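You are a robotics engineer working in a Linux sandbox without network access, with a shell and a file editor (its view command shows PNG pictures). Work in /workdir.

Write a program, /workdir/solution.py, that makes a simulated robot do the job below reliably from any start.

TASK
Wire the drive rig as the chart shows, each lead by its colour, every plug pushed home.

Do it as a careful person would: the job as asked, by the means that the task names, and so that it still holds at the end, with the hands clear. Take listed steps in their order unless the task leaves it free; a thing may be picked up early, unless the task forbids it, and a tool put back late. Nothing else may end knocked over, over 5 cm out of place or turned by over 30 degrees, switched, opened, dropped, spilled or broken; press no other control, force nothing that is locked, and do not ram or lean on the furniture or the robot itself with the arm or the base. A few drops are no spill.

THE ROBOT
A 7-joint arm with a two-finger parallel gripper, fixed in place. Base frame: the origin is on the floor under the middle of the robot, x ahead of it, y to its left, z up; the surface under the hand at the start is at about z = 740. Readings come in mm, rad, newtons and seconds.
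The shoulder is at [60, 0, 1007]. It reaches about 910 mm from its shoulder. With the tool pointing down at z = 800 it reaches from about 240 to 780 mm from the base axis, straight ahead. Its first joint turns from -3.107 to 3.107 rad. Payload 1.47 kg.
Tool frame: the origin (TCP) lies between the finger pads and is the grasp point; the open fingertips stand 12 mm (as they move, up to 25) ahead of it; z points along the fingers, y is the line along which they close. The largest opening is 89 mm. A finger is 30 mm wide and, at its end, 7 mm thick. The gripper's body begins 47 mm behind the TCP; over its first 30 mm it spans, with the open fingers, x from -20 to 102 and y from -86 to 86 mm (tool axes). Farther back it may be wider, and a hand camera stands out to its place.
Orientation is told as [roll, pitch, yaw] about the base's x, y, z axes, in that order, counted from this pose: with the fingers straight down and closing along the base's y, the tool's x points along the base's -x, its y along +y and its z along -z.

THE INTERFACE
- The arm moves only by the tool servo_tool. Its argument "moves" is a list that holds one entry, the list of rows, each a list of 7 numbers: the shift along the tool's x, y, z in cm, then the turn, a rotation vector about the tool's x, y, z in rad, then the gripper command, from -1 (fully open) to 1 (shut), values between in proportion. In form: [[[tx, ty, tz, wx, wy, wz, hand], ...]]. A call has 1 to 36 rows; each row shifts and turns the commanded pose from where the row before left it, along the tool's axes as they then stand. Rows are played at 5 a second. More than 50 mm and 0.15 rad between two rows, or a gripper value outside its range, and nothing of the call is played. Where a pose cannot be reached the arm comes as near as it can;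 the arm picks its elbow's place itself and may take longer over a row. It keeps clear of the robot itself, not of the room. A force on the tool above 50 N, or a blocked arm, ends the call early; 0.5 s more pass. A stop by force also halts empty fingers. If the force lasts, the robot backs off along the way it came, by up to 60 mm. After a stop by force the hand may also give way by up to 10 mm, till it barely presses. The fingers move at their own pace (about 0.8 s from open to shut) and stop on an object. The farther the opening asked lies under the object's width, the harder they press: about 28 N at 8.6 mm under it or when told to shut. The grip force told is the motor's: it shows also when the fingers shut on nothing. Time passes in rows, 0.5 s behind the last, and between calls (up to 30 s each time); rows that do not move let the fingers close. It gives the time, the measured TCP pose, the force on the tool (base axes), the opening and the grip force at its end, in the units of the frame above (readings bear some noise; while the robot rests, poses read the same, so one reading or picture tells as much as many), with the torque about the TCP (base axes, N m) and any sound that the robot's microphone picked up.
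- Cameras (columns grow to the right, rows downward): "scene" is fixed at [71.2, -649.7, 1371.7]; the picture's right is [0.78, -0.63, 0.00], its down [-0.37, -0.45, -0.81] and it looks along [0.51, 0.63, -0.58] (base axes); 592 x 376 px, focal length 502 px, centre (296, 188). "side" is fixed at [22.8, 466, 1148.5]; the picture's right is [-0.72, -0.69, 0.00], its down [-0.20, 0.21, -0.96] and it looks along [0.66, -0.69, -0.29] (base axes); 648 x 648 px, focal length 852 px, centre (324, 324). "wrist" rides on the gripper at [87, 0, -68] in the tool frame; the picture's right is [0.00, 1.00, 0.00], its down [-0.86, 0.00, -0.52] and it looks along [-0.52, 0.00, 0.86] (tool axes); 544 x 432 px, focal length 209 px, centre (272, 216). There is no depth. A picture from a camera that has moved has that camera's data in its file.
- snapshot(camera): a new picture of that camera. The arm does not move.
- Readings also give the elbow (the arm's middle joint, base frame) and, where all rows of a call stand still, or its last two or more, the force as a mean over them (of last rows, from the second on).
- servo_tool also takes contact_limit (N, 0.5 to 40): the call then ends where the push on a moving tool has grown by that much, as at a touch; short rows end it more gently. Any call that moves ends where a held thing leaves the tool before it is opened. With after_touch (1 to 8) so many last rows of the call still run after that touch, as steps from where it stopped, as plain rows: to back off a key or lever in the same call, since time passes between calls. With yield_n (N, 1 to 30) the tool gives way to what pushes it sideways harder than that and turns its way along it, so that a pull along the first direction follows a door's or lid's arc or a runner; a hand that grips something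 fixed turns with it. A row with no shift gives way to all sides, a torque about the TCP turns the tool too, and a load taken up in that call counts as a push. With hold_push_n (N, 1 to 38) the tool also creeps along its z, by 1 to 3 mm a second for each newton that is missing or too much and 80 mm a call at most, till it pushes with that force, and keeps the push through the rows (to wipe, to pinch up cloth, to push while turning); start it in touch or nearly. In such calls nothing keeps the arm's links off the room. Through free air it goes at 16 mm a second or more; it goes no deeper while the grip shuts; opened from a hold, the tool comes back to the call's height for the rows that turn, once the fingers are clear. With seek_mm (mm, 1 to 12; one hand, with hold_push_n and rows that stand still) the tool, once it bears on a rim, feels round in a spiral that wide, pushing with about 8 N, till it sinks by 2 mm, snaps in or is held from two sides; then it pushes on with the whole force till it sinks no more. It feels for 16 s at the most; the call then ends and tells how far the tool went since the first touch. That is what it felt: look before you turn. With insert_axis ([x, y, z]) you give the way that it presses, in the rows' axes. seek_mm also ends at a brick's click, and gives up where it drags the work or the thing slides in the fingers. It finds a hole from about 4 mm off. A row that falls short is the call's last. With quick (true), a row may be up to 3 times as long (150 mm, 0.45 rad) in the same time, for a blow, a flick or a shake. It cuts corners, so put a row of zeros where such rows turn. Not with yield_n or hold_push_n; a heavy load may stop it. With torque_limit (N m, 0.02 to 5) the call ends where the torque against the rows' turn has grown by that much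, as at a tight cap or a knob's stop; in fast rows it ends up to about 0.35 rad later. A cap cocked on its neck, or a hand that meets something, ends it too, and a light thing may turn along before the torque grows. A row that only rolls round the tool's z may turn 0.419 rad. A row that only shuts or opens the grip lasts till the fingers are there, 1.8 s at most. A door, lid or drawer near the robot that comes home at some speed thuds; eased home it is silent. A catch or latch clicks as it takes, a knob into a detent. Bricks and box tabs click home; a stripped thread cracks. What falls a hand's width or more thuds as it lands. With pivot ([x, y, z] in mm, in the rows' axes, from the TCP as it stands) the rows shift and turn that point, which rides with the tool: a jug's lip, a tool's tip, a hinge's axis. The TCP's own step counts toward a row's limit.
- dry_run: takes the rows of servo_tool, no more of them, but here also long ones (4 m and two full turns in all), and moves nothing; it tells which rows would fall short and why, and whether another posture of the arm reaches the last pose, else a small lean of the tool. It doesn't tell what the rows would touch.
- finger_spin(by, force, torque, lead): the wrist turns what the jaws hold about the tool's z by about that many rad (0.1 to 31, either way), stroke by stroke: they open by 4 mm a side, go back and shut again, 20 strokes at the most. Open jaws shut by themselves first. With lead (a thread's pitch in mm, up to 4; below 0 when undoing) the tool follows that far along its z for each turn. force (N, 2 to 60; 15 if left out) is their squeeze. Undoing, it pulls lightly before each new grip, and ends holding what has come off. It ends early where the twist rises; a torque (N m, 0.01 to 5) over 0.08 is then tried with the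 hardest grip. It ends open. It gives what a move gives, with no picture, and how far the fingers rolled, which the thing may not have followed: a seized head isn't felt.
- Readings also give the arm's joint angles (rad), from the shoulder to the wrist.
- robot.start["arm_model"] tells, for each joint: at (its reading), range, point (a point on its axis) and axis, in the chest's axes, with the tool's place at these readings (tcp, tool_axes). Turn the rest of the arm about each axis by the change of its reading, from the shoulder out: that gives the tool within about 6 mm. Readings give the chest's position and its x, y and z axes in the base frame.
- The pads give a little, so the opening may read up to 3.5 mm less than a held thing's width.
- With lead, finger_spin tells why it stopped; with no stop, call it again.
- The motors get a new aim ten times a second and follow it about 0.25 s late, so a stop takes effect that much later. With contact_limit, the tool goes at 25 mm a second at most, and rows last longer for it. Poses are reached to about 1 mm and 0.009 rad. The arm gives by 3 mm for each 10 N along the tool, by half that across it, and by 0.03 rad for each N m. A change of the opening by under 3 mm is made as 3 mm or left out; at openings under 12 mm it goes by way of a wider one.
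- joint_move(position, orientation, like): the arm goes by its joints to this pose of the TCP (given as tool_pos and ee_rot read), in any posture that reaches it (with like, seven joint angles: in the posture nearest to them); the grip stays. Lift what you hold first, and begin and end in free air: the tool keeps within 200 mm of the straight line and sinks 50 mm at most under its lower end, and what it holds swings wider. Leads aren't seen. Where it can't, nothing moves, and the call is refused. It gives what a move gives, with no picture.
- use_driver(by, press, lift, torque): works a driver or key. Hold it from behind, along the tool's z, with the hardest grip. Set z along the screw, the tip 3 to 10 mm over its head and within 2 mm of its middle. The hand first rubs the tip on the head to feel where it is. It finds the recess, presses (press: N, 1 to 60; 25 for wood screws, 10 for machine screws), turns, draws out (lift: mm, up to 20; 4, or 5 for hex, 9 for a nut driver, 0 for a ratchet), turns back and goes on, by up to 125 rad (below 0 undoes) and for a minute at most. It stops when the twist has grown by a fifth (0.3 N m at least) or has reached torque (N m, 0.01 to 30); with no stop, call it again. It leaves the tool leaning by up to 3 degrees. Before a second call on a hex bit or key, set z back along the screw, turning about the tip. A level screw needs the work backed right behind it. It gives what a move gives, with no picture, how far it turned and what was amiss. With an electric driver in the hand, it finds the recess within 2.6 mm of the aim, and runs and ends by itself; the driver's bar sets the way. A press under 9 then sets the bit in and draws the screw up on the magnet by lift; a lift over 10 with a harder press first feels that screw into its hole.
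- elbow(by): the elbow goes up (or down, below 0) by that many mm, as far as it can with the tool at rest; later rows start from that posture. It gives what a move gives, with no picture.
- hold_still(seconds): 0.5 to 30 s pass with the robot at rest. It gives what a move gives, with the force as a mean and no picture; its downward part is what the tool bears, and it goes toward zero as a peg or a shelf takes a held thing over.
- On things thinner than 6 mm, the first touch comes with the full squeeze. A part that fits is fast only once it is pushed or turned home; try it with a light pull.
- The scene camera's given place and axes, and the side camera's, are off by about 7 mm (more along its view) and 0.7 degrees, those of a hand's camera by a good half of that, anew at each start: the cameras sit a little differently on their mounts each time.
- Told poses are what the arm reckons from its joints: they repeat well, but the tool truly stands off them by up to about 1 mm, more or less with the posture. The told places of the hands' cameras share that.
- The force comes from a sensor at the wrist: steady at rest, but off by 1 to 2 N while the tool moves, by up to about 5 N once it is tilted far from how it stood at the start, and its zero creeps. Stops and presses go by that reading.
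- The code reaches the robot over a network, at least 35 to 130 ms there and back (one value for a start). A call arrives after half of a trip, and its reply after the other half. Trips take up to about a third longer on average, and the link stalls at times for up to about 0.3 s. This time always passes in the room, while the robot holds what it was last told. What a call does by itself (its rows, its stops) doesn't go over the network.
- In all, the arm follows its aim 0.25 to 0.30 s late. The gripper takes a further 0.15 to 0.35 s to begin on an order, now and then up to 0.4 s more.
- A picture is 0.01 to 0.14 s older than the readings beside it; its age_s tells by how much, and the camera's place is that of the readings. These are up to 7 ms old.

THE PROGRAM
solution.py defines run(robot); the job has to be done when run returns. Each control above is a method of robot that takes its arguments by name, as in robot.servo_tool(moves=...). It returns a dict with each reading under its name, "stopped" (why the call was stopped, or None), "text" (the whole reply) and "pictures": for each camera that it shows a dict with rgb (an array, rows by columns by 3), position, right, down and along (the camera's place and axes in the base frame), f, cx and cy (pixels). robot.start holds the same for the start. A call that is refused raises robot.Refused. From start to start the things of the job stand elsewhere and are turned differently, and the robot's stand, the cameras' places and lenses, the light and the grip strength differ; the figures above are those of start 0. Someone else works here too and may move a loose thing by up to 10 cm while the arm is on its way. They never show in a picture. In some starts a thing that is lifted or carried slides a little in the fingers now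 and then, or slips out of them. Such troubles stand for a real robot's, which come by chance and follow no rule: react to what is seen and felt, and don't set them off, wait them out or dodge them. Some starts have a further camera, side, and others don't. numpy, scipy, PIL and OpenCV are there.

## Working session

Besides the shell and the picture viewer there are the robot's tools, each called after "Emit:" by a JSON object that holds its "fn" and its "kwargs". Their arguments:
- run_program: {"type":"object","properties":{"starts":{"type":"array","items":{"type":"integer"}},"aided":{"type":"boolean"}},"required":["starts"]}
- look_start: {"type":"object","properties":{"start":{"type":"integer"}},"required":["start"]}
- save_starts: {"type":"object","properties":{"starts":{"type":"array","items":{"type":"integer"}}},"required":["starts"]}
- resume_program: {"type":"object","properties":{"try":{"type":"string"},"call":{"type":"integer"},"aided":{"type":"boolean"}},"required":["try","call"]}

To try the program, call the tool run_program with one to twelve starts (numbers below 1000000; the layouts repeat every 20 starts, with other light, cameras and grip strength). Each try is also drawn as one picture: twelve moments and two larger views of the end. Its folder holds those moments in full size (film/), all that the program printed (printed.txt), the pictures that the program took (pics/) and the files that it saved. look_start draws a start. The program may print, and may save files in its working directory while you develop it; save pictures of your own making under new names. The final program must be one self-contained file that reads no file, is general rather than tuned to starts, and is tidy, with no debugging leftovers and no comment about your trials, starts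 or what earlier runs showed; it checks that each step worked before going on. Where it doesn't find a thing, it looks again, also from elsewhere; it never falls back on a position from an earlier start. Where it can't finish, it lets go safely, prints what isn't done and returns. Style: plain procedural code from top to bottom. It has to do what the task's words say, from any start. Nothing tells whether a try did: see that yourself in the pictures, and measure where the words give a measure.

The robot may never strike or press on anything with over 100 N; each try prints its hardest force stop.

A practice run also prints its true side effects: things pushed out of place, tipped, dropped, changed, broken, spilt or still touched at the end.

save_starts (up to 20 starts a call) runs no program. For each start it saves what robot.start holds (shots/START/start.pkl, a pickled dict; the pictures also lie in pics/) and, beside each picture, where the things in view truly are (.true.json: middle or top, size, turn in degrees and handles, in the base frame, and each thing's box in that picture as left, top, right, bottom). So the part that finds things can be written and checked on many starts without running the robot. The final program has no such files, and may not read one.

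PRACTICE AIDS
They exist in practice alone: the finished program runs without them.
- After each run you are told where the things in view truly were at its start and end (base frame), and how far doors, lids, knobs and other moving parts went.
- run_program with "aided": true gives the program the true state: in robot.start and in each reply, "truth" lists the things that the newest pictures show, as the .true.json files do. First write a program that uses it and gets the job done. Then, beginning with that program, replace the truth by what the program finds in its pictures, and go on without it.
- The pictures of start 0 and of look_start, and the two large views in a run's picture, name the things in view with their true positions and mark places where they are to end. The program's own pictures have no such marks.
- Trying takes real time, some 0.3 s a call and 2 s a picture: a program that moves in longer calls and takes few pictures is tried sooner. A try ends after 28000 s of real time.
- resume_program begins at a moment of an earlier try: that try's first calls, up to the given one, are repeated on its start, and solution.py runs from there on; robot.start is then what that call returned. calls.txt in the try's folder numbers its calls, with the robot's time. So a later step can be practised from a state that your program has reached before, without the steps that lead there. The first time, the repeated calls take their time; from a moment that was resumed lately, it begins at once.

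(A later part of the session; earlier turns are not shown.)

```bash
cd /workdir && wc -l src/*.py && cat src/a_head.py src/b_move.py src/c_pic.py
```

```text
  134 src/a_head.py
  122 src/b_move.py
   81 src/c_pic.py
  148 src/d_rig.py
  156 src/e_plug.py
  247 src/f_grasp.py
  253 src/g_job.py
 1141 total
"""Wire the drive rig as its chart shows.

The wrist camera is calibrated on the scene, the rig is measured by its sockets, and each plug is
found by fitting a model to its outline, gripped from above and pushed home.
Lengths are in mm, angles in rad, and poses are 4 x 4 matrices.
"""
from contextlib import suppress
from itertools import combinations, product
from types import SimpleNamespace

import cv2
import numpy as np
from numpy.linalg import inv, norm
from scipy.optimize import least_squares
from scipy.spatial.transform import Rotation

# The chart: the two sockets that each lead joins.
WIRING = {
    "blue": ("speed OUT", "drive SPEED"),
    "orange": ("motor POWER", "drive MOTOR"),
    "green": ("drive ENC", "motor ENC"),
    "red": ("drive POWER", "supply 24 V"),
}

# The rig, in its own frame: the origin is on the table under the drive's BUS socket,
# x points into the front panels and y along them. Sockets are (y, width, height).
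TABLE_Z = 740.0
SOCKET_Z = 42.0
SOCKETS = {
    "speed OUT": (310.8, 13, 9), "supply 12 V": (219.5, 6, 6), "supply 24 V": (171.0, 6, 6),
    "drive POWER": (84.5, 6, 6), "drive SPEED": (42.0, 13, 9), "drive BUS": (0.0, 13, 9),
    "drive ENC": (-42.0, 13, 9), "drive MOTOR": (-84.5, 15, 8),
    "motor ENC": (-180.5, 13, 9), "motor POWER": (-228.5, 15, 8),
}
UNITS = np.array([  # boxes: lowest and highest corner
    [[0, 276, 0], [56, 346, 72]], [[0, 140, 0], [80, 250, 74]],
    [[0, -110, 0], [70, 110, 72]], [[2, -108, 0], [68, 108, 85]],
    [[0, -257, 0], [45, -152, 72]], [[45, -272, 0], [115, -138, 70]],
    [[58, -272, 0], [102, -138, 80]], [[72, -305, 0], [90, -272, 55]],
], float)
GAPS = (263.0, 125.0, -131.0)  # between the units, along y
CHART_LEAN, CHART_HEIGHT = 0.3, 290.0

# A plug, in its own frame: the origin is the middle of its body, x points to its nose.
# Sizes are (length, width, height).
BODY = {"blue": (25, 15, 14), "green": (25, 15, 14), "orange": (25, 20, 14), "red": (25, 15, 14)}
NOSE = {"blue": [(11.7, 12, 8), (1.8, 10.5, 3)], "green": [(11.7, 12, 8), (1.8, 10.5, 3)],
        "orange": [(12, 14, 7)], "red": [(10, 5.5, 5.5)]}
ROUNDING = 1.8
GOOD_MATCH = 0.8

# The robot.
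DOWN = np.diag([-1.0, 1.0, -1.0])
SHOULDER = np.array([60.0, 0.0, 1007.0])
FULL_OPENING = 89.0
FINGER_TIP = 25.0
ARM_GIVE = 0.5  # mm for each newton of a level push
TRAVEL_HEIGHT, CARRY_HEIGHT = 160.0, 135.0
TABLE_CHROMA = np.array([-0.21, 0.2])


# ---------------------------------------------------------------- geometry

def pose(position=(0, 0, 0), angles=(0, 0, 0)):
    """The pose, or stack of poses, with this position and (roll, pitch, yaw)."""
    turn = Rotation.from_euler("xyz", angles).as_matrix()
    result = np.zeros(np.broadcast_shapes(np.shape(position)[:-1], turn.shape[:-2]) + (4, 4))
    result[..., :3, :3], result[..., :3, 3], result[..., 3, 3] = turn, position, 1
    return result


def pose_numbers(frame):
    return np.r_[frame[:3, 3], Rotation.from_matrix(frame[:3, :3]).as_euler("xyz")]


def apply(frame, points):
    """Points given in a frame, or in a stack of frames, in the axes that the frame stands in."""
    shift = frame[..., None, :3, 3] if frame.ndim > 2 else frame[:3, 3]
    return np.asarray(points, float) @ np.swapaxes(frame[..., :3, :3], -1, -2) + shift


def unit(vectors):
    return vectors / np.maximum(norm(vectors, axis=-1, keepdims=True), 1e-9)


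def wrap(angle):
    return (angle + np.pi) % (2 * np.pi) - np.pi


def heading(frame):
    return np.arctan2(frame[..., 1, 0], frame[..., 0, 0])


def grid(xs, ys, zs):
    return np.stack(np.meshgrid(xs, ys, zs, indexing="ij"), -1).reshape(-1, 3).astype(float)


def box_distance(points, boxes):
    """Distance of each point from the nearest box, below zero inside it."""
    nearest = np.full(points.shape[:-1], np.inf)
    for low, high in boxes:
        beyond = np.maximum(low - points, points - high)
        nearest = np.minimum(nearest, norm(np.maximum(beyond, 0), axis=-1) + np.minimum(beyond.max(-1), 0))
    return nearest


def hidden(eye, points, boxes):
    """Whether a box stands between the eye and each point."""
    result = np.zeros(points.shape[:-1], bool)
    way = points - eye + 1e-6
    for low, high in boxes:
        first, second = (low - eye) / way, (high - eye) / way
        enter, leave = np.minimum(first, second).max(-1), np.maximum(first, second).min(-1)
        result |= (enter < leave) & (enter < 1) & (leave > 0)
    return result


def climb(score, starts, spread, rounds=30, size=60):
    """Improve each start by an evolution strategy; return the best result and its score."""
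    random = np.random.default_rng(0)
    mean = np.array(starts, float)
    count, dims = mean.shape
    shape = np.tile(np.diag(np.square(spread, dtype=float)), (count, 1, 1))
    for _ in range(rounds):
        root = np.linalg.cholesky(shape + 1e-12 * np.eye(dims))
        steps = random.normal(size=(count, size, dims)) @ np.swapaxes(root, 1, 2)
        scores = score((mean[:, None] + steps).reshape(-1, dims)).reshape(count, size)
        best = np.take_along_axis(steps, np.argsort(-scores)[:, :size // 5, None], 1)
        shape = 0.5 * shape + 0.5 * np.swapaxes(best, 1, 2) @ best / best.shape[1]
        mean += best.mean(1)
    scores = score(mean)
    return mean[np.argmax(scores)], scores.max()


# ---------------------------------------------------------------- moving the arm

def hand_pose(position, yaw, lean=(0, 0, 0)):
    """A pose of the tool: fingers down, turned by yaw, then leant by a level rotation vector."""
    result = pose(position, (0, 0, yaw))
    result[:3, :3] = Rotation.from_rotvec(lean).as_matrix() @ result[:3, :3] @ DOWN
    return result


def yaw_and_lean(tool):
    axis = np.cross([0, 0, -1], tool[:3, 2])
    lean = unit(axis) * np.arctan2(norm(axis), -tool[2, 2])
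    return heading(Rotation.from_rotvec(-lean).as_matrix() @ tool[:3, :3] @ DOWN), lean


def bearing(tool):
    return np.arctan2(tool[1, 3] - SHOULDER[1], tool[0, 3] - SHOULDER[0])


def wrist_angle(tool):
    """About where the last joint stands at this pose."""
    return wrap(np.pi + bearing(tool) - yaw_and_lean(tool)[0])


def within_reach(tool):
    """Whether the arm's sixth joint would lie neither too far from the shoulder nor too near."""
    axis = tool[:3, 2]
    flange = tool[:3, 3] - 247 * axis - SHOULDER
    joint = flange - 76 * unit(flange - axis * (flange @ axis))
    return norm(joint) < 638 and norm(flange[:2]) > 185


def shifted(frame, by):
    return pose(by) @ frame


def note(job, reply):
    job.reading = reply
    job.tool = pose(reply["tool_pos"], reply["ee_rot"])
    job.tool[:3, :3] = job.tool[:3, :3] @ DOWN
    return reply


def path_between(start, goal, step, turn=None):
    """Poses from start to goal, at most one row apart."""
    (yaw, lean), (end_yaw, end_lean) = yaw_and_lean(start), yaw_and_lean(goal)
    turn = wrap(end_yaw - yaw) if turn is None else turn
    way = goal[:3, 3] - start[:3, 3]
    count = int(np.ceil(max(norm(way) / step, (abs(turn) + norm(end_lean - lean)) / 0.14, 1)))
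    return [hand_pose(start[:3, 3] + part * way, yaw + part * turn, lean + part * (end_lean - lean))
            for part in np.linspace(0, 1, count + 1)]


def rows_along(job, path):
    steps = [inv(before) @ after for before, after in zip(path, path[1:])]
    return [[*(step[:3, 3] / 10).tolist(), *Rotation.from_matrix(step[:3, :3]).as_rotvec().tolist(), job.grip]
            for step in steps]


def heard(job, sound):
    return sound in str(job.reading.get("heard"))


def follow(job, path, limit=None):
    """Run along a path that begins at the tool; False if a touch or a stop ended it."""
    rows = rows_along(job, path + path[-1:])
    options = {"contact_limit": limit} if limit else {}
    for first in range(0, len(rows), 36):
        note(job, job.robot.servo_tool(moves=[rows[first:first + 36]], **options))
        if heard(job, "pop"):  # some plug has come loose
            job.doubted |= job.plugged
        if job.reading["stopped"]:
            return False
    return True


def move(job, goal, step=40, limit=None):
    return follow(job, path_between(job.tool, goal, step), limit)


def glide(job, start, goal, step, limit):
    """Take out what error is left at the start, then go straight on to the goal."""
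    return follow(job, path_between(job.tool, start, 10)[:-1] + path_between(start, goal, step), limit)


def route(job, goal, height, step=40):
    """A path that rises to the height, crosses over clear of the chart, turning the way the wrist has room for,
    and comes down."""
    start, joint = job.tool, job.reading["joint angles"][6]
    turn = joint + wrap(wrist_angle(start) - joint) - wrist_angle(goal) + bearing(goal) - bearing(start)
    stops = [shifted(end, (0, 0, max(0, job.rig[2, 3] + height - end[2, 3]))) for end in (start, goal)]
    if job.chart is not None and abs(turn) > 0.2:
        room = [-apply(inv(job.chart), stop[:3, 3])[0] for stop in stops]
        stops[1:1] = [shifted(stop, job.rig[:3, 0] * min(0, gap - 115)) for stop, gap in zip(stops, room)]
    stops = [start, *stops, goal]
    path = [start]
    for index, (before, after) in enumerate(zip(stops, stops[1:])):
        if index == len(stops) // 2 - 1:
            path += path_between(before, after, step, turn)[1:]
        elif not np.allclose(before, after):
            path += path_between(before, after, step)[1:]
    return path


def travel(job, goal):
    return follow(job, route(job, goal, TRAVEL_HEIGHT))


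def ease_posture(job):
    """Bring the arm upright again if its first joint has wandered far from the hand's bearing."""
    if abs(job.reading["joint angles"][0] - bearing(job.tool)) > 1.5:
        travel(job, hand_pose((min(430, job.rig[0, 3] - 20), 0, TABLE_Z + 340), np.pi))
        with suppress(job.robot.Refused):
            note(job, job.robot.joint_move(position=job.reading["tool_pos"], orientation=job.reading["ee_rot"],
                                           like=[0, -0.3, 0, 2, 0, 1.4, 0]))


def set_opening(job, width):
    job.grip = 1 - 2 * width / FULL_OPENING
    note(job, job.robot.servo_tool(moves=[[[0, 0, 0, 0, 0, 0, job.grip]] * 2]))


# ---------------------------------------------------------------- pictures

def make_view(job, picture):
    axes = Rotation.from_matrix(np.array([picture["right"], picture["down"], picture["along"]]).T)
    told = np.eye(4)
    told[:3, :3], told[:3, 3] = axes.as_matrix(), picture["position"]
    return SimpleNamespace(rgb=np.asarray(picture["rgb"], np.float32), told=told, camera=told @ job.mount_error,
                           focal=picture["f"], centre=np.array([picture["cx"], picture["cy"]]) - 0.5, tool=job.tool)


def look(job):
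    view = make_view(job, job.robot.snapshot(camera="wrist")["pictures"]["wrist"])
    job.recent_views = job.recent_views[-4:] + [view]
    return view


def look_from(job, goal):
    travel(job, goal)
    return look(job)


def to_pixels(view, local):
    """Pixels of points given in the camera's axes; far outside the picture for those behind it."""
    depth = local[..., 2:]
    return np.where(depth > 5, local[..., :2] * view.focal / np.maximum(depth, 5) + view.centre, -1000)


def project(view, points):
    return to_pixels(view, apply(inv(view.camera), points))


def rays(view, pixels):
    flat = (pixels - view.centre) / view.focal
    return unit(np.concatenate([flat, np.ones_like(flat[..., :1])], -1))


def sample(image, pixels, blank=0.0, method=cv2.INTER_LINEAR):
    """The image's values at an array of pixels."""
    flat = pixels.reshape(-1, 2).astype(np.float32)
    padded = np.resize(flat, (len(flat) // 256 + 1, 256, 2))
    values = cv2.remap(image, padded, None, method, borderValue=(blank,) * 4)
    return values.reshape((-1,) + image.shape[2:])[:len(flat)].reshape(pixels.shape[:-1] + image.shape[2:])


def chroma(rgb):
    """The logarithms of red over green and of blue over green."""
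    level = np.log(cv2.GaussianBlur(rgb, (0, 0), 0.6) + 4)
    return level[..., [0, 2]] - level[..., 1:2]


def ramp(values, none, full):
    return np.clip((values - none) / (full - none), 0, 1)


def colour_map(job, view, colour):
    """How far each pixel has the colour, from 0 to 1."""
    red, blue = np.moveaxis(chroma(view.rgb) - job.colour_cast, -1, 0)
    if colour == "blue":
        match = ramp(blue + 0.6 * red, 0.14, 0.25) * ramp(red, -0.08, -0.18)
    elif colour == "green":
        match = ramp(red + blue, -0.54, -0.74) * ramp(blue, -0.05, -0.22) * ramp(red, 0.05, -0.15)
    elif colour == "red":
        match = ramp(red, 0.3, 0.7) * ramp(blue + 0.3 * red, -0.2, 0.0)
    elif colour == "orange":
        match = ramp(red, 0.12, 0.32) * ramp(blue + 0.3 * red, -0.1, -0.3) * ramp(blue + 3.5 * red, -0.2, 0.2)
    elif colour == "yellow":
        match = ramp(red, -0.05, 0.05) * ramp(blue + 3.5 * red, 0.2, -0.1)
    elif colour == "grey":
        match = ramp(np.hypot(red, blue), 0.22, 0.12)
    else:
        match = ramp(np.hypot(red - TABLE_CHROMA[0], blue - TABLE_CHROMA[1]), 0.22, 0.12)
    return match.astype(np.float32)


def measure_colour_cast(job, views, points):
    """The camera's colour cast, from the commonest bluish colour at these points of the table."""
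    seen = np.concatenate([sample(chroma(view.rgb), project(view, points), np.nan) for view in views])
    typical = np.median(seen[seen[:, 1] - seen[:, 0] > 0.2], 0)
    job.colour_cast = np.nan_to_num(typical - TABLE_CHROMA)
```

```bash
cd /workdir && cat src/f_grasp.py src/g_job.py
```

```text
# ---------------------------------------------------------------- finding and gripping a plug

def tip_depth(opening):
    """How far the fingertips stand ahead of the tool's origin."""
    return FINGER_TIP - 13 * (opening / FULL_OPENING) ** 3


def hand_points(opening):
    """Points on the outside of the hand and wrist, in the tool's frame."""
    half = opening / 2
    boxes = [((-15, side * half, top), (15, side * (half + out), bottom)) for side in (-1, 1)
             for out, top, bottom in ((7, 13, tip_depth(opening)), (12, -12, 13), (25, -24, -12))]
    boxes += [((-10, -half - 39, -33), (10, half + 39, -24)), ((-10, -half - 52, -60), (10, half + 52, -33)),
              ((-26, -52, -100), (26, 52, -45)), ((-37, -52, -160), (37, 52, -100)),
              ((-56, -25, -125), (-26, 25, -82)), ((76, -14, -103), (110, 14, -60)),
              ((26, -14, -150), (100, 14, -95)), ((-45, -45, -300), (45, 45, -160))]
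    points = []
    for low, high in np.array(boxes, float):
        spacing = 7 if high[2] > -50 else 14
        solid = grid(*(np.linspace(a, b, int(abs(b - a) / spacing) + 2) for a, b in zip(low, high)))
        points.append(solid[(np.isclose(solid, low) | np.isclose(solid, high)).any(1)])
    return np.concatenate(points)


def clearance(job, tool, points, but=None):
    """How far these points of the hand stay from the rig, its plugs (but one), the chart and the table."""
    local = apply(inv(job.rig) @ tool, points)
    plugs = [seat(name)[:3, 3] + box for name in job.plugged - {but}
             for box in ([[-14, -10, -7], [12, 10, 7]], [[-32, -4, -4], [0, 4, 4]])]
    room = min(box_distance(local, [*UNITS, *plugs]).min(), local[points[:, 2] < 0, 2].min() - 3)
    if job.chart is not None:
        room = min(room, box_distance(apply(inv(job.chart) @ tool, points), job.chart_box).min() - 3)
    return room


def reachable(job, path):
    """Whether the arm can follow a path that begins at the tool."""
    reply = job.robot.dry_run(moves=[rows_along(job, path[:-1:len(path) // 30 + 1] + path[-1:])])
    return "short by" not in reply["text"]


def look_closely(job, point):
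    """Two near views of a point, from well apart."""
    hand, options = hand_points(32), []
    lens = job.lens.mount
    for yaw, tilt, way, height in product((np.pi, np.pi / 2, -np.pi / 2), (0, 0.35), range(8), (165, 205, 250)):
        tool = job.rig @ hand_pose((0, 0, 0), yaw) @ pose(angles=(0, tilt, 0))
        eye = point + [65 * np.cos(way * np.pi / 4), 65 * np.sin(way * np.pi / 4), height]
        tool[:3, 3] = eye - tool[:3, :3] @ lens[:3, 3]
        around = point + grid([-18, 18], [-18, 18], [0])
        pixels = to_pixels(job.lens, apply(inv(tool @ lens), around))
        if within_reach(tool) and (pixels > 20).all() and (pixels < job.lens.centre * [1.9, 1.1]).all():
            local = apply(inv(job.rig), np.r_[[eye], around])
            covered = hidden(local[0], local[1:][box_distance(local[1:], UNITS) > 0], UNITS).sum()
            cost = 0.002 * height + 0.2 * covered + 0.05 * (yaw != np.pi) + job.random.uniform(0, 0.1)
            if clearance(job, tool, hand) > 20:
                options.append((tool, unit(eye - point), yaw, cost))
    pair = min(combinations(options, 2), default=[], key=lambda two: (
        two[0][3] + two[1][3] + 0.1 * (two[0][2] != two[1][2]) - 1.5 * norm(two[0][1] - two[1][1])))
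    return [look_from(job, tool) for tool, *_ in sorted(pair, key=lambda one: norm(one[0][:3, 3] - job.tool[:3, 3]))]


def in_sight(job, tool, plug):
    """Whether no unit stands between a plug and the camera, with the tool at this pose."""
    local = apply(inv(job.rig), np.r_[[(tool @ job.lens.mount)[:3, 3]], apply(plug, grid([-12, 12], [-6, 6], [0]))])
    return not hidden(local[0], local[1:], UNITS).any()


def find_plug(job, colour, order):
    """A loose plug of this colour and the views that show it. Of two, it is the one just put down, whose cord
    lies on top, else the one nearer the rig, which the other would drag against a unit. Order -1 reverses that."""
    def rank(point):
        local = apply(inv(job.rig), point)
        distance = box_distance(local, UNITS) if job.put_down is None else norm(point - job.put_down)
        return order * distance + 3 * max(0, local[2] - 20)

    stations = [job.rig @ hand_pose((x, y, 200), np.pi, (0, lean, 0))
                for x, lean in ((-105, 0), (70, -0.35)) for y in (-350, -140, 130, 350)]
    stations += [job.rig @ hand_pose((-20, y, 230), 0.6) for y in (-150, 150)]
    last_seen = job.last_seen.get(colour, job.rig[:3, 3])
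    for station in sorted(stations, key=lambda tool: norm(tool[:2, 3] + job.rig[:2, 0] * 50 - last_seen[:2])):
        spots = spot_plugs(job, [look_from(job, station)], colour)
        for spot in sorted(spots, key=rank)[:3]:
            views = look_closely(job, spot)
            nearby = [point for point in spot_plugs(job, views, colour) if norm(point - spot) < 100] if views else []
            for point in sorted(nearby, key=rank)[:3] + [spot] * bool(views):
                plug, match = fit_loose_plug(job, views, colour, point)
                if match > GOOD_MATCH and box_distance(apply(inv(job.rig), plug[:3, 3]), UNITS) > 2:
                    job.last_seen[colour] = plug[:3, 3]
                    find_chart(job, views)
                    return plug, views
    return None, []


def bare_table(job, views, points):
    """How surely these points of the table are seen to be bare, from 0 to 1."""
    return np.max([sample(colour_map(job, view, "table"), project(view, points)) for view in views], 0)


def upright(colour, plug):
    """The same plug described with a broad face up; a round plug has four of them."""
    turns = np.arange(0, 4, 1 if colour == "red" else 2) * np.pi / 2
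    return max((plug @ pose(angles=(turn, 0, 0)) for turn in turns), key=lambda frame: frame[2, 2])


def home_pose(job, name, held):
    """Where the tool stands when the plug that it holds is home."""
    return job.rig @ seat(name) @ inv(held)


def fits_in(job, colour, name, held):
    """Whether the hand has room to push the plug well into its socket, held as it is."""
    tool = shifted(home_pose(job, name, held), -0.4 * nose_length(colour) * job.rig[:3, 0])
    return within_reach(tool) and clearance(job, tool, hand_points(BODY[colour][1] + 9), name) > 1


def above_table(job, tool, opening):
    """The pose drawn back along the fingers as far as keeps their tips off the table."""
    tips = apply(tool, grid([-15, 15], [-opening / 2 - 7, opening / 2 + 7], [tip_depth(opening - 10)]))
    return tool @ pose((0, 0, max(0, job.rig[2, 3] + 1 - tips[:, 2].min()) / tool[2, 2]))


def side_grips(job, colour, plug):
    """Grips across a plug's body: (awkwardness, tool pose, opening, whether a broad face is toward the hand)."""
    for face in range(4):
        turned = plug @ pose(angles=(face * np.pi / 2, 0, 0))
        if turned[2, 2] < 0.3 and abs(plug[2, 0]) < 0.7:
            continue
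        width, height = BODY[colour][1:] if face % 2 == 0 else BODY[colour][:0:-1]
        sides = apply(turned, grid(np.linspace(-11, 11, 12), [-width / 2, width / 2], np.linspace(-6, 6, 13) * height / 14))
        for roll, pitch, back in product(np.arange(-6, 7) * 0.087, np.arange(-8, 9) * 0.087, (5, 9, 13)):
            opening = width + 10 + 8 * abs(roll)
            tool = turned @ pose((-back, 0, 0), (np.pi + roll, 0, 0)) @ pose(angles=(0, pitch, 0)) @ pose((0, 0, -18))
            lean = np.arccos(-tool[2, 2])
            if lean < 0.8:
                tool = above_table(job, tool, opening)
                local = apply(inv(tool), sides)
                cover = ((abs(local[:, 0]) < 15) & (local[:, 2] < FINGER_TIP)).mean()
                if cover > 0.25:
                    cost = (roll / 0.12) ** 2 + (pitch / 0.35) ** 2 + lean ** 2 + 5 * (1 - cover)
                    yield cost, tool, opening, face % 2 == 0 or colour == "red"


def end_grips(job, colour, plug):
    """Grips more or less along a plug, which have room next to a unit but only serve to move it.
    The rear finger stands beside the cord or, less surely, on it."""
    corners = np.concatenate([grid(*box.T) for box in plug_boxes(colour)])
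    styles = [(side * slant, side * (12.5 * slant - 19), False) for side in (-1, 1) for slant in (0.2, 0.32, 0.45)]
    styles += product(np.arange(-6, 7) * 0.18, (-7, 0, 7), [True])
    for (slant, aside, on_cord), lean, flip in product(styles, grid(np.arange(-2, 3) * 0.12, [-0.16, 0, 0.16], [0]), (-1, 1)):
        jaws = pose(plug[:3, 3], (0, 0, heading(plug) + slant))
        along = apply(inv(jaws) @ plug, np.r_[corners, grid([-22.5 * on_cord], [-3, 3], [0])])[:, 0]
        opening = np.ptp(along) + 11
        tool = jaws @ pose(((along.min() + along.max()) / 2, 0, -2.5 if on_cord else -6), lean)
        tool = above_table(job, tool @ hand_pose((0, aside, tip_depth(opening - 10)), flip * np.pi / 2), opening)
        cost = 4 + min(abs(slant), 0.3) + 0.15 * abs(aside) if on_cord else 1 + 8 * abs(abs(slant) - 0.32)
        cost += norm(lean / [0.15, 0.1, 1]) ** 2 + 30 * plug[2, 0] ** 2
        yield cost + (not in_sight(job, shifted(tool, (0, 0, 45)), plug)), tool, opening, False


def footprint(job, tool, opening):
    """Points of the table under the open fingertips."""
    across = opening / 2 + np.arange(0, 9, 2)
    return apply(tool, grid(range(-16, 17, 2), np.r_[across, -across], [tip_depth(opening)])) * [1, 1, 0] + [0, 0, job.rig[2, 3]]


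def plan_grasps(job, colour, name, plug, views, patience):
    """Grips on a plug that keep the hand clear, best first: (rank, tool pose, opening, whether it can plug in).
    The patience is how much more awkward a grip may be if it saves putting the plug down first."""
    options = [*side_grips(job, colour, plug), *end_grips(job, colour, plug)]
    bare = bare_table(job, views, np.array([footprint(job, tool, opening) for _, tool, opening, _ in options]))
    costs = [cost + 16 * (1 + job.misses) * np.sqrt(max(0, 0.998 - part.mean())) + patience * (not usable)
             for (cost, *_, usable), part in zip(options, bare)]
    grasps = []
    for index in np.argsort(costs):
        _, tool, opening, usable = options[index]
        if len(grasps) >= 6 and costs[index] > grasps[5][0]:
            break
        above = tool @ pose((0, 0, -20))
        stops, hand = (tool, above, shifted(above, (0, 0, 45))), hand_points(opening)
        room = min(clearance(job, stop, hand) for stop in stops) if all(map(within_reach, stops)) else 0
        if room > 1.5:
            cramped = usable and not fits_in(job, colour, name, held_pose(colour, tool, plug))
            rank = costs[index] + (max(0, 8 - room) / 2.5) ** 2 + patience * cramped
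            grasps = sorted(grasps + [(rank, tool, opening, usable and not cramped)], key=lambda grasp: grasp[0])
    return grasps[:6]


def held_pose(colour, tool, plug):
    """The plug's pose in the tool's frame, with a broad face toward the hand."""
    flip = pose(angles=(np.pi, 0, 0))
    return flip @ upright(colour, flip @ inv(tool) @ plug)


def holding(job):
    return job.grip == 1 and job.reading["gripper_width"] > 11


def let_go(job):
    """Open a little and draw the fingers back along themselves."""
    set_opening(job, max(job.reading["gripper_width"], 15) + 10)
    move(job, job.tool @ pose((-1.5, 0, -30)), 15)


def settled(job, colour, plug):
    """The pose in the tool's frame that a plug takes as the fingers shut on it."""
    held = held_pose(colour, job.tool, plug)
    slack = BODY[colour][1] - job.reading["gripper_width"]
    if slack > -7:  # it lies across the fingers
        if abs(slack) < 0.4 if abs(held[1, 2]) > 0.7 else slack > 0.5:  # they are on its other two faces
            held = held_pose(colour, job.tool, plug @ pose(angles=(np.pi / 2, 0, 0)))
        held[:3, :3] = pose(angles=(0, 0, np.pi * (held[0, 0] < 0) - heading(held)))[:3, :3] @ held[:3, :3]
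        held[1, 3] = 0
    return held


def pick_up(job, colour, name, plug, views, patience):
    """Grip the plug after a last look at it. Return its pose in the tool's frame and whether the grip
    will do for plugging in, or None."""
    for last_look in (True, False):
        for _, tool, opening, usable in plan_grasps(job, colour, name, plug, views, patience):
            above = tool @ pose((0, 0, -20))
            lookout = shifted(above, (0, 0, 25))
            near = norm(inv(job.tool) @ lookout - np.eye(4), axis=0) < [0.7, 0.7, 0.7, 30]
            approach = path_between(job.tool, lookout, 10) if near.all() else route(job, lookout, TRAVEL_HEIGHT, 30)
            if reachable(job, approach + [above, tool]):
                break
        else:
            return None
        job.grip = 1 - 2 * opening / FULL_OPENING
        if not follow(job, approach):
            return None
        if last_look and in_sight(job, job.tool, plug):
            views = views + [look(job)]
            plug, _ = fit_loose_plug(job, views, colour, plug[:3, 3])
            if plug_matcher(job, views[-1:], colour)(plug[None])[0] < 0.6 * GOOD_MATCH:
                return None
    if not move(job, above, 10, 6):
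        return None
    glide(job, above, tool, 4, 5)
    if norm(job.tool[:3, 3] - tool[:3, 3]) > 7:
        return None
    set_opening(job, 0)
    if not holding(job) or job.reading["gripper_width"] > opening - 3:
        let_go(job)
        return None
    return settled(job, colour, plug), usable
# ---------------------------------------------------------------- plugging in

def gap_to_panel(job, colour, name):
    """How far the plug in this socket stands out, seen from above; None if there is none."""
    view = look_from(job, job.rig @ hand_pose((-110, SOCKETS[name][0], 130), np.pi))
    match = plug_matcher(job, [view], colour)

    def score(numbers):
        doubt = np.square(numbers[:, 1:] / [1.5, 1]).sum(1)
        return match(job.rig @ seat(name) @ pose(numbers * [-1, 1, 1])) - 0.03 * doubt

    tries = grid(np.arange(-1, nose_length(colour), 0.5), [-1, 0, 1], [0])
    best, quality = climb(score, tries[np.argsort(-score(tries))[:2]], (0.5, 0.5, 0.5), 12, 30)
    return best[0] if quality > 0.5 * GOOD_MATCH else None


def pushing_force(job):
    return -np.dot(job.reading["contact_force"], job.rig[:3, 0])


def push(job, name, distance):
    """Push the held plug along its socket, or pull it, giving way to the sides."""
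    path = path_between(job.tool, shifted(job.tool, distance * job.rig[:3, 0]), 2.5)
    note(job, job.robot.servo_tool(moves=[rows_along(job, path)], yield_n=1.5, contact_limit=32))
    if heard(job, "snap"):
        job.snapped.add(name)


def push_home(job, name, home):
    """Push the plug in, harder step by step, until it snaps; then ease off. Return the hardest push."""
    hardest = 0
    for step in range(6):
        left = (home[:3, 3] - job.tool[:3, 3]) @ job.rig[:3, 0]
        if heard(job, "snap") or hardest > (18 if name in job.snapped else 33) or left < -5 or not holding(job):
            break
        push(job, name, 4 if step and pushing_force(job) > 10 else max(left, 0) + 9)
        hardest = max(hardest, pushing_force(job))
    for _ in range(5):
        if pushing_force(job) > 4.5:
            push(job, name, -ARM_GIVE / 2 * pushing_force(job))
    return hardest


def insert(job, colour, name, held):
    """Bring the held plug into its socket and push it home; False if it doesn't enter."""
    home, way, nose = shifted(home_pose(job, name, held), job.aim_error), job.rig[:3, 0], nose_length(colour)

    def at_depth(depth):
        return shifted(home, (depth - nose) * way)

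    def depth():
        return nose + (job.tool[:3, 3] - home[:3, 3]) @ way

    if not (move(job, at_depth(-12), 10, 10) and move(job, at_depth(-5), 4, 10)):
        return False
    if not glide(job, at_depth(-4), at_depth(9), 2, 9) and depth() < 5 and holding(job):
        rim = depth()
        note(job, job.robot.servo_tool(moves=[[[0, 0, 0, 0, 0, 0, job.grip]] * 3], hold_push_n=12, seek_mm=6,
                                       insert_axis=(way @ job.tool[:3, :3]).tolist()))
        if depth() < max(rim + 2, 2.5):
            move(job, shifted(job.tool, -18 * way), 5)
            return False
    if heard(job, "snap"):
        job.snapped.add(name)
    hardest = push_home(job, name, home)
    if name in job.snapped:
        job.aim_error += 0.5 * np.clip((job.tool[:3, 3] - home[:3, 3]) * [0, 0, 1], -2, 2)
    elif hardest < 8:
        move(job, shifted(job.tool, -30 * way), 5)
        return False
    return holding(job)


def carry(job, goal, low=95):
    """Carry the held plug over whatever is in the way; where its cord catches, go on higher up."""
    hand = np.r_[hand_points(job.reading["gripper_width"]), grid([-25, 30], [0], [30])]
    room = [clearance(job, stop, hand) for stop in route(job, goal, low, 20)]
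    clear = min(room) > min(room[0], room[-1], 25) - 2
    for height, limit in ((low if clear else CARRY_HEIGHT, 7), (175, 9), (200, 10), (150, 12), (215, 14)):
        if follow(job, route(job, goal, height, 10), limit) or not holding(job):
            break
    return holding(job) and norm(job.tool[:3, 3] - goal[:3, 3]) < 10


def follow_cord(job, plug):
    """Take a plug from behind the rig to the gap that its cord runs toward, so that the cord wraps no unit."""
    local = inv(job.rig) @ plug
    gaps = [y for y in GAPS if 40 < (local[1, 3] - y) * np.sign(local[1, 0]) < 200]
    if local[0, 3] > 70 and abs(local[1, 0]) > 0.5 and gaps:
        over_gap = job.tool.copy()
        over_gap[:3, 3] = apply(job.rig, (50, min(gaps, key=lambda y: abs(y - local[1, 3])), CARRY_HEIGHT + 15))
        carry(job, over_gap)


def resting_places(job, plug):
    """Poses on the table near a plug that is held up, best first: bare, and where its cord would trail behind it."""
    here = inv(job.rig) @ plug
    shifts = grid(range(-165, 166, 15), range(-165, 166, 15), [0])
    spots = here[:3, 3] * [1, 1, 0] + shifts
    trail = shifts + 80 * here[:3, 0]
    swings = np.array([0, -0.5, 0.5, -1, 1])[:, None]
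    yaws = np.arctan2(trail[:, 1], trail[:, 0]) + swings
    places = job.rig @ pose(np.tile(spots, (len(swings), 1)), yaws.reshape(-1, 1) * [0, 0, 1])
    bare = bare_table(job, job.recent_views, apply(places, grid(range(-32, 29, 4), range(-24, 25, 4), [0]))).mean(1)
    costs = (0.012 * norm(shifts, axis=1) - 0.004 * shifts @ here[:3, 0] + 0.6 * swings ** 2
             + 0.2 * wrap(yaws - heading(here)) ** 2 + 0.06 * np.maximum(0, -100 - spots[:, 0]))
    costs = np.where(box_distance(spots, UNITS) > 60, costs, np.inf).ravel() + 10 * (1 - bare)
    return places[np.argsort(costs)[:np.isfinite(costs).sum()]] @ pose((0, 0, 7))


def lay_down(job, colour, held):
    """Put the held plug down where it is easy to grip, as flat as the hand allows."""
    look(job)
    hand, empty_hand = hand_points(job.reading["gripper_width"] + 10), hand_points(30)
    roll = np.arctan2(held[2, 1], -held[2, 2])
    left = np.clip(roll, -0.85, 0.85) - roll

    def lowered(tool):
        height = min(apply(tool, hand)[:, 2].min() - 1 - 4 * abs(left), (tool @ held)[2, 3] - 8)
        return shifted(tool, (0, 0, job.rig[2, 3] - height))

    rolls = [left]
    if abs(left) > 0.5:  # a plug on its side may be turned either way, and its cord's twist may undo one of them
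        job.roll_way *= -1
        rolls = [left, np.pi - left][::int(job.roll_way * np.sign(left))]
    for roll, place in product(rolls, resting_places(job, job.tool @ held)):
        tool = lowered(place @ pose(angles=(roll, 0, 0)) @ inv(held))
        next_grip = place @ hand_pose((-5, 0, 19), np.pi)
        if (within_reach(tool) and within_reach(next_grip) and abs(wrist_angle(tool) - wrist_angle(job.tool)) < 2
                and min(clearance(job, tool, hand), clearance(job, next_grip, empty_hand)) > 8):
            carry(job, shifted(tool, (0, 0, 25)), 55)
            break
    move(job, lowered(job.tool), 4, 4)
    job.last_seen[colour] = job.put_down = (job.tool @ held)[:3, 3]
    let_go(job)


def deliver(job, colour, name, held):
    """Take the held plug to its socket and plug it in; failing that, lay it down for a better grip."""
    for _ in range(2):
        before = shifted(home_pose(job, name, held), -(nose_length(colour) + 24) * job.rig[:3, 0] + [0, 0, 25])
        if not fits_in(job, colour, name, held) or not carry(job, before):
            break
        held, match = fit_held_plug(job, look(job), colour, held)
        if match < 0.75 * GOOD_MATCH or not fits_in(job, colour, name, held):
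            break
        if insert(job, colour, name, held):
            job.plugged.add(name)
            job.doubted.discard(name)
            return let_go(job)
    if holding(job):
        lay_down(job, colour, held)
    else:
        job.last_seen[colour] = job.tool[:3, 3]


def fetch(job, colour, name, attempt):
    """One go at bringing a loose plug into this socket. Where gripping keeps failing,
    the lead's other plug is taken, or the plug is moved elsewhere first."""
    ease_posture(job)
    plug, views = find_plug(job, colour, -1 if job.misses % 4 == 2 else 1)
    patience = -5 if job.misses % 4 == 3 else 5 + 3 * min(attempt, 4)
    grip = None if plug is None else pick_up(job, colour, name, plug, views, patience)
    if grip is None:
        job.misses += 1
        return
    held, usable = grip
    job.misses, job.put_down = 0, None
    move(job, job.tool @ pose((0, 0, -20)), 5, 8)
    if not usable:
        return lay_down(job, colour, held)
    if job.plugged & set(WIRING[colour]):
        follow_cord(job, plug)
    deliver(job, colour, name, held)


def press_in(job, colour, name, gap):
    """Grip a plug that stands out of its socket by this gap and push it home; if it never snaps, plug it in anew."""
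    held = pose((7, 0, 16), (np.pi, 0, 0))
    home = home_pose(job, name, held)
    tool = shifted(home, -gap * job.rig[:3, 0])
    set_opening(job, BODY[colour][1] + 10)
    if travel(job, shifted(tool, (0, 0, 40))) and move(job, tool, 4, 6):
        set_opening(job, 0)
        push_home(job, name, home)
        job.doubted.discard(name)
    if name in job.snapped or not holding(job):
        return let_go(job)
    push(job, name, -nose_length(colour) - 12)
    job.plugged.discard(name)
    deliver(job, colour, name, held)


def connect(job, colour, name):
    """Work on one socket until its plug has snapped home and is seen there; True if it was so from the first."""
    job.misses, job.put_down, pressed = 0, None, False
    for attempt in range(12):
        gap = gap_to_panel(job, colour, name) if name in job.plugged else None
        if gap is None:
            job.plugged.discard(name)
            job.snapped.discard(name)
            pressed = False
            fetch(job, colour, name, attempt)
        elif name in job.snapped - job.doubted and gap < (3.5 if pressed else 2.5):
            return attempt == 0
        else:
            if pressed:  # and that didn't help
                job.snapped.discard(name)
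            pressed = True
            press_in(job, colour, name, gap)
    job.snapped.discard(name)
    return False


def new_job(robot):
    job = SimpleNamespace(robot=robot, grip=-1.0, mount_error=np.eye(4), colour_cast=np.zeros(2),
                          rig=pose((0, 0, TABLE_Z)), chart=None, plugged=set(), snapped=set(), doubted=set(),
                          last_seen={}, put_down=None, roll_way=1,
                          recent_views=[], misses=0, aim_error=np.zeros(3), random=np.random.default_rng(0))
    note(job, robot.start)
    return job


def measure_scene(job):
    """Find the rig, calibrate the camera on it, and note the chart and the leads."""
    if not find_rig(job):
        return False
    views = survey(job)
    calibrate(job, views)
    job.rig, match = fit_sockets(job, views[:4])
    job.lens = SimpleNamespace(mount=inv(views[0].tool) @ views[0].camera, focal=views[0].focal, centre=views[0].centre)
    measure_colour_cast(job, views, apply(job.rig, grid(range(-150, 220, 10), range(-300, 400, 10), [0])))
    find_chart(job, views[4:])
    for colour in WIRING:
        spots = [spot for view in views for spot in spot_plugs(job, [view], colour)]
        if spots:
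            job.last_seen[colour] = np.median(spots, 0)
    return match > 0.25


def run(robot):
    job = new_job(robot)
    if not (measure_scene(job) or measure_scene(job)):
        print("Not done: the rig was not found, so nothing is wired.")
        return
    set_opening(job, 30)
    ends = [(colour, name) for colour, names in WIRING.items() for name in names]
    for _ in range(3):
        if all([connect(job, colour, name) for colour, name in ends]):
            break
    travel(job, job.rig @ hand_pose((-60, 0, 260), np.pi))
    missing = [f"{colour} into {name}" for colour, name in ends if name not in job.snapped]
    print("Not done: " + ", ".join(missing) + "." if missing else "All four leads are plugged in.")
```

```bash
cd /workdir && cat dev/tr.py; cat dev/det.py; python3 dev/det.py 014_start15 130-210
```

```text
# truth of one colour's plugs in the rig frame over a range of log indices
import sys; sys.path.insert(0,'dev')
from rd import *
run,col=sys.argv[1:3]; L,j=pickle.load(open(f'runs/{run}/log.pkl','rb')); I=inv(j['rig'])
for rg in sys.argv[3:]:
    a,b=map(int,rg.split('-'))
    for i in range(a,b+1):
        n,k,r=L[i]
        if n in('servo_tool','snapshot'):
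            T=[f"{apply(I,t['centre']).round().astype(int)} y{(t['yaw']+270)%360-180:.0f} t{t['tilt']} h{t['foot_top_z'][1]-t['foot_top_z'][0]:.0f}" for t in r.get('truth') or [] if t['name']==col+' plug']
            print(i,(f"{apply(I,r['tool_pos']).round().astype(int)} {np.degrees(r['ee_rot']).round().astype(int)} w{r['gripper_width']:.0f} F{np.round(r['contact_force']).astype(int)}" if n=='servo_tool' else 'snap'),'|',' ; '.join(T),r.get('heard',''))
    print()
import sys; sys.path.insert(0,'dev')
from rd import *
run=sys.argv[1]; L,j=pickle.load(open(f'runs/{run}/log.pkl','rb')); I=inv(j['rig']); job=SimpleNamespace()
for rg in sys.argv[2:]:
    a,b=map(int,rg.split('-')); call=0
    for i,(n,k,r) in enumerate(L):
        call+= n[0]!='#' and i>0
        if a<=i<=b:
            if n=='servo_tool':
                M=np.array(k['moves'][0]); print(i,f'c{call}',len(M),'d',(M[:,:3].sum(0)*10).round(1),'g',round(M[-1,6],2),'lim',k.get('contact_limit'),'seek' if 'seek_mm' in k else '','->',apply(I,r['tool_pos']).round(1),np.degrees(r['ee_rot']).round(1),'F',r['contact_force'],'w',r['gripper_width'],'t',r['clock'],(r['stopped'] or '')[:75],r.get('heard',''))
            else: print(i,f'c{call}',n)
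    print()
130 c87 8 d [ 0.  -0.2 20.5] g 0.46 lim 5  -> [-123.3   43.6   26.4] [  0.9   2.2 104.5] F [0.3, 0.1, 0.1] w 24.8 t 197.5  
131 c88 2 d [0. 0. 0.] g 1.0 lim None  -> [-123.3   43.6   26.4] [  0.9   2.2 104.5] F [0.3, 0.2, 0.1] w 14.0 t 199.1  
132 c88 #pick_up
133 c89 5 d [ -0.   0. -20.] g 1.0 lim 8  -> [-123.9   44.4   46.2] [  0.9   2.2 104.5] F [-0.1, 0.3, -0.2] w 14.0 t 200.6  
134 c90 snapshot
135 c91 6 d [-0.7 -0.3 16.7] g 1.0 lim 4  -> [-123.    44.4   30.4] [  0.9   2.2 104.5] F [0.3, 0.3, 0.2] w 14.0 t 211.8  
136 c92 2 d [0. 0. 0.] g 0.44 lim None  -> [-123.    44.4   30.4] [  0.9   2.2 104.5] F [0.5, 0.4, 0.1] w 24.8 t 213.2  
137 c93 4 d [ -1.5  -0.  -30. ] g 0.44 lim None  -> [-123.4   46.8   60.4] [  0.9   2.2 104.5] F [0.4, 0.3, 0.0] w 24.8 t 214.6  
138 c93 #lay_down
139 c93 #ease_posture
140 c94 14 d [ -34.   -67.1 -141.4] g 0.44 lim None  -> [-104.7  129.9  199.7] [ -0.4  -0.2 180. ] F [0.2, 0.3, 0.4] w 24.8 t 218.0  
141 c95 snapshot
142 c96 18 d [-25.8 -29.4 113.8] g 0.44 lim None  -> [-79.2 145.4  77.7] [ 0.  20.  89.8] F [0.5, 0.4, 0.5] w 24.8 t 222.6  
143 c97 snapshot
144 c98 9 d [88.4 91.7 -6.3] g 0.44 lim None  -> [-170.8   83.8  103.3] [ 0.   0.2 90.1] F [0.3, 0.4, 0.2] w 24.8 t 225.0  
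145 c99 snapshot
146 c99 #fit_loose_plug
147 c99 #find_chart
148 c99 #find_plug
149 c99 #plan_grasps
150 c100 dry_run
151 c100 #reachable
152 c101 9 d [ 50.4 -43.   30.8] g 0.46 lim None  -> [-123.9   41.7   71.8] [ -0.3  -2.9 104.7] F [0.2, 0.4, 0.0] w 24.8 t 231.2  
153 c102 snapshot
154 c102 #fit_loose_plug
155 c102 #plan_grasps
156 c103 dry_run
157 c103 #reachable
158 c104 2 d [ 0.9 -0.4 -0.3] g 0.46 lim None  -> [-122.8   40.8   72.2] [  0.2  -4.8 105.4] F [0.3, 0.2, 0.0] w 24.8 t 237.3  
159 c105 4 d [ 1.9  0.4 25.1] g 0.46 lim 6  -> [-123.5   41.4   46.7] [  0.2  -4.8 105.4] F [0.3, 0.6, -0.1] w 24.8 t 239.1  
160 c106 8 d [ 0.5 -0.1 19.6] g 0.46 lim 5  -> [-123.1   41.7   27.8] [  0.2  -4.8 105.4] F [0.2, 0.5, -0.2] w 24.8 t 241.3  
161 c107 2 d [0. 0. 0.] g 1.0 lim None  -> [-124.1   42.4   28. ] [  0.2  -4.8 105.4] F [0.4, 0.3, -0.1] w 14.0 t 242.7  
162 c107 #pick_up
163 c108 5 d [ -0.   0. -20.] g 1.0 lim 8  -> [-122.7   40.9   47.4] [  0.2  -4.8 105.4] F [0.5, 0.5, -0.2] w 14.0 t 244.3  
164 c109 snapshot
165 c110 6 d [ 1.5 -0.1 17.5] g 1.0 lim 4  -> [-123.    40.8   30.1] [  0.2  -4.8 105.4] F [0.3, 0.3, -0.2] w 14.0 t 256.6  
166 c111 2 d [0. 0. 0.] g 0.44 lim None  -> [-123.    40.8   30.2] [  0.2  -4.8 105.4] F [0.5, 0.3, -0.1] w 24.8 t 257.9  
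167 c112 4 d [ -1.5   0.  -30. ] g 0.44 lim None  -> [-123.4   39.2   59.9] [  0.2  -4.8 105.4] F [0.5, 0.4, -0.2] w 24.8 t 259.3  
168 c112 #lay_down
169 c112 #ease_posture
170 c113 14 d [ -52.5  -75.3 -135.9] g 0.44 lim None  -> [-104.8  130.8  199.7] [  0.    0.2 179.8] F [0.6, 0.5, -0.1] w 24.8 t 262.7  
171 c114 snapshot
172 c115 6 d [-106.    28.6   96.3] g 0.44 lim None  -> [-211.1  101.8  103.5] [  0.    0.2 179.8] F [0.4, 0.5, -0.1] w 24.8 t 265.0  
173 c116 snapshot
174 c117 9 d [  0.8 129.4   0.3] g 0.44 lim None  -> [-210.3  -26.8  103.3] [  0.   -0.2 179.9] F [0.5, 0.5, 0.0] w 24.8 t 267.4  
175 c118 snapshot
176 c118 #fit_loose_plug
177 c118 #find_chart
178 c118 #find_plug
179 c118 #plan_grasps
180 c119 dry_run
181 c119 #reachable
182 c120 16 d [ 32.5 -90.6  33.9] g 0.46 lim None  -> [-125.5   41.    72.4] [ -3.6  -1.7 105.3] F [0.4, 0.3, 0.1] w 24.8 t 275.4  
183 c121 snapshot
184 c121 #fit_loose_plug
185 c121 #plan_grasps
186 c122 dry_run
187 c122 #reachable
188 c123 2 d [-0.4  0.2 -0.1] g 0.46 lim None  -> [-125.5   41.    72.4] [ -3.6  -1.6 105.3] F [0.4, 0.4, -0.2] w 24.8 t 281.5  
189 c124 4 d [ 0.3  1.8 24.8] g 0.46 lim 6  -> [-126.5   41.4   47.4] [ -3.9  -2.  105.3] F [0.4, 0.5, 0.1] w 24.8 t 283.2  
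190 c125 8 d [ 0.2 -0.6 19.9] g 0.46 lim 5  -> [-124.7   42.9   28.1] [ -3.5  -1.6 105.3] F [0.4, 0.5, -0.1] w 24.8 t 285.4  
191 c126 2 d [0. 0. 0.] g 1.0 lim None  -> [-124.6   42.9   28.3] [ -3.5  -1.6 105.3] F [0.7, 0.6, 0.7] w 14.0 t 287.0  
192 c126 #pick_up
193 c127 6 d [ -0.   0. -20.] g 1.0 lim 8  -> [-125.6   42.7   48.2] [ -3.5  -1.6 105.3] F [0.6, 0.5, -0.3] w 14.0 t 288.8  
194 c128 snapshot
195 c129 6 d [ 0.5  1.1 18.1] g 1.0 lim 4  -> [-125.5   42.    30. ] [ -3.5  -1.6 105.3] F [0.3, 0.4, -0.3] w 14.0 t 303.4  
196 c130 2 d [0. 0. 0.] g 0.44 lim None  -> [-125.6   42.    30. ] [ -3.5  -1.6 105.3] F [0.6, 0.6, 0.0] w 24.8 t 304.8  
197 c131 4 d [ -1.5  -0.  -30. ] g 0.44 lim None  -> [-127.4   42.    60.1] [ -3.5  -1.6 105.3] F [0.5, 0.6, -0.2] w 24.8 t 306.2  
198 c131 #lay_down
199 c131 #ease_posture
200 c132 14 d [ -41.   -82.9 -136.9] g 0.44 lim None  -> [-105.1  129.7  200.1] [ -0.2  -0.1 179.8] F [0.6, 1.0, -0.6] w 24.8 t 309.6  
201 c133 snapshot
202 c134 6 d [-105.6   28.9   97. ] g 0.44 lim None  -> [-210.6  100.9  103. ] [   0.1    0.1 -179.8] F [0.5, 0.9, -0.1] w 24.8 t 311.8  
203 c135 snapshot
204 c136 9 d [ -0.3 129.9  -0. ] g 0.44 lim None  -> [-211.1  -29.4  102.9] [ -0.4   0.1 179.7] F [0.4, 0.5, 0.0] w 24.8 t 314.3  
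205 c137 snapshot
206 c137 #fit_loose_plug
207 c137 #find_chart
208 c137 #find_plug
209 c137 #plan_grasps
210 c138 dry_run
```

```bash
cd /workdir && python3 dev/tr.py 014_start15 blue 130-210; ls runs/014_start15 runs/014_start15/film
```

```text
130 [-123   44   26] [  1   2 105] w25 F[0 0 0] | [-122   37    8] y-165 t87 h18 ; [-12 310  42] y2 t89 h15 
131 [-123   44   26] [  1   2 105] w14 F[0 0 0] | [-122   37    8] y-141 t88 h17 ; [-12 310  42] y2 t89 h15 
133 [-124   44   46] [  1   2 105] w14 F[0 0 0] | [-122   38   28] y-141 t88 h18 ; [-12 310  42] y2 t89 h15 
134 snap | [-122   38   28] y-141 t88 h18 ; [-12 310  42] y2 t89 h15 
135 [-123   44   30] [  1   2 105] w14 F[0 0 0] | [-122   38   12] y-142 t88 h17 ; [-12 310  42] y2 t89 h15 
136 [-123   44   30] [  1   2 105] w25 F[0 0 0] | [-122   38    9] y-165 t84 h20 ; [-12 310  42] y2 t89 h15 
137 [-123   47   60] [  1   2 105] w25 F[0 0 0] | [-122   38    9] y-165 t84 h20 ; [-12 310  42] y2 t89 h15 
140 [-105  130  200] [  0   0 180] w25 F[0 0 0] | [-122   38    9] y-165 t84 h20 ; [-12 310  42] y2 t89 h15 
141 snap | [-122   38    9] y-165 t84 h20 ; [-12 310  42] y2 t89 h15 
142 [-79 145  78] [ 0 20 90] w25 F[0 0 0] | [-122   38    9] y-165 t84 h20 ; [-12 310  42] y2 t89 h15 
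143 snap | [-122   38    9] y-165 t84 h20 ; [-12 310  42] y2 t89 h15 
144 [-171   84  103] [ 0  0 90] w25 F[0 0 0] | [-122   38    9] y-165 t84 h20 ; [-12 310  42] y2 t89 h15 
145 snap | [-122   38    9] y-165 t84 h20 ; [-12 310  42] y2 t89 h15 
152 [-124   42   72] [  0  -3 105] w25 F[0 0 0] | [-122   38    9] y-165 t84 h20 ; [-12 310  42] y2 t89 h15 
153 snap | [-122   38    9] y-165 t84 h20 ; [-12 310  42] y2 t89 h15 
158 [-123   41   72] [  0  -5 105] w25 F[0 0 0] | [-122   38    9] y-165 t84 h20 ; [-12 310  42] y2 t89 h15 
159 [-124   41   47] [  0  -5 105] w25 F[0 1 0] | [-122   38    9] y-165 t84 h20 ; [-12 310  42] y2 t89 h15 
160 [-123   42   28] [  0  -5 105] w25 F[0 0 0] | [-122   38    9] y-165 t84 h20 ; [-12 310  42] y2 t89 h15 
161 [-124   42   28] [  0  -5 105] w14 F[0 0 0] | [-123   38    9] y-165 t84 h20 ; [-12 310  42] y2 t89 h15 
163 [-123   41   47] [  0  -5 105] w14 F[0 0 0] | [-122   37   28] y-165 t84 h20 ; [-12 310  42] y2 t89 h15 
164 snap | [-122   37   28] y-165 t84 h20 ; [-12 310  42] y2 t89 h15 
165 [-123   41   30] [  0  -5 105] w14 F[0 0 0] | [-122   37   11] y-164 t84 h20 ; [-12 310  42] y2 t89 h15 
166 [-123   41   30] [  0  -5 105] w25 F[0 0 0] | [-122   37    9] y-165 t83 h21 ; [-12 310  42] y2 t89 h15 
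167 [-123   39   60] [  0  -5 105] w25 F[0 0 0] | [-122   37    9] y-165 t83 h21 ; [-12 310  42] y2 t89 h15 
170 [-105  131  200] [  0   0 180] w25 F[1 0 0] | [-122   37    9] y-165 t83 h21 ; [-12 310  42] y2 t89 h15 
171 snap | [-122   37    9] y-165 t83 h21 ; [-12 310  42] y2 t89 h15 
172 [-211  102  104] [  0   0 180] w25 F[0 0 0] | [-122   37    9] y-165 t83 h21 ; [-12 310  42] y2 t89 h15 
173 snap | [-122   37    9] y-165 t83 h21 ; [-12 310  42] y2 t89 h15 
174 [-210  -27  103] [  0   0 180] w25 F[0 0 0] | [-122   37    9] y-165 t83 h21 ; [-12 310  42] y2 t89 h15 
175 snap | [-122   37    9] y-165 t83 h21 ; [-12 310  42] y2 t89 h15 
182 [-126   41   72] [ -4  -2 105] w25 F[0 0 0] | [-122   37    9] y-165 t83 h21 ; [-12 310  42] y2 t89 h15 
183 snap | [-122   37    9] y-165 t83 h21 ; [-12 310  42] y2 t89 h15 
188 [-126   41   72] [ -4  -2 105] w25 F[0 0 0] | [-122   37    9] y-165 t83 h21 ; [-12 310  42] y2 t89 h15 
189 [-127   41   47] [ -4  -2 105] w25 F[0 0 0] | [-122   37    9] y-165 t83 h21 ; [-12 310  42] y2 t89 h15 
190 [-125   43   28] [ -3  -2 105] w25 F[0 0 0] | [-122   37    9] y-165 t83 h21 ; [-12 310  42] y2 t89 h15 
191 [-125   43   28] [ -3  -2 105] w14 F[1 1 1] | [-121   37    9] y159 t85 h20 ; [-12 310  42] y2 t89 h15 
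193 [-126   43   48] [ -3  -2 105] w14 F[1 0 0] | [-123   37   29] y159 t85 h20 ; [-12 310  42] y2 t89 h15 
194 snap | [-123   37   29] y159 t85 h20 ; [-12 310  42] y2 t89 h15 
195 [-126   42   30] [ -3  -2 105] w14 F[0 0 0] | [-122   36   11] y160 t85 h21 ; [-12 310  42] y2 t89 h15 
196 [-126   42   30] [ -3  -2 105] w25 F[1 1 0] | [-122   37    9] y-165 t84 h20 ; [-12 310  42] y2 t89 h15 
197 [-127   42   60] [ -3  -2 105] w25 F[0 1 0] | [-122   37    9] y-165 t84 h20 ; [-12 310  42] y2 t89 h15 
200 [-105  130  200] [  0   0 180] w25 F[ 1  1 -1] | [-122   37    9] y-165 t84 h20 ; [-12 310  42] y2 t89 h15 
201 snap | [-122   37    9] y-165 t84 h20 ; [-12 310  42] y2 t89 h15 
202 [-211  101  103] [   0    0 -180] w25 F[0 1 0] | [-122   37    9] y-165 t84 h20 ; [-12 310  42] y2 t89 h15 
203 snap | [-122   37    9] y-165 t84 h20 ; [-12 310  42] y2 t89 h15 
204 [-211  -29  103] [  0   0 180] w25 F[0 0 0] | [-122   37    9] y-165 t84 h20 ; [-12 310  42] y2 t89 h15 
205 snap | [-122   37    9] y-165 t84 h20 ; [-12 310  42] y2 t89 h15 

runs/014_start15:
calls.txt
film
film.png
log.pkl
pics
printed.txt
solution.py

runs/014_start15/film:
00_0s.png
01_47s.png
02_97s.png
03_147s.png
04_212s.png
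05_303s.png
06_442s.png
07_611s.png
08_845s.png
09_996s.png
10_1171s.png
11_1301s.png
```

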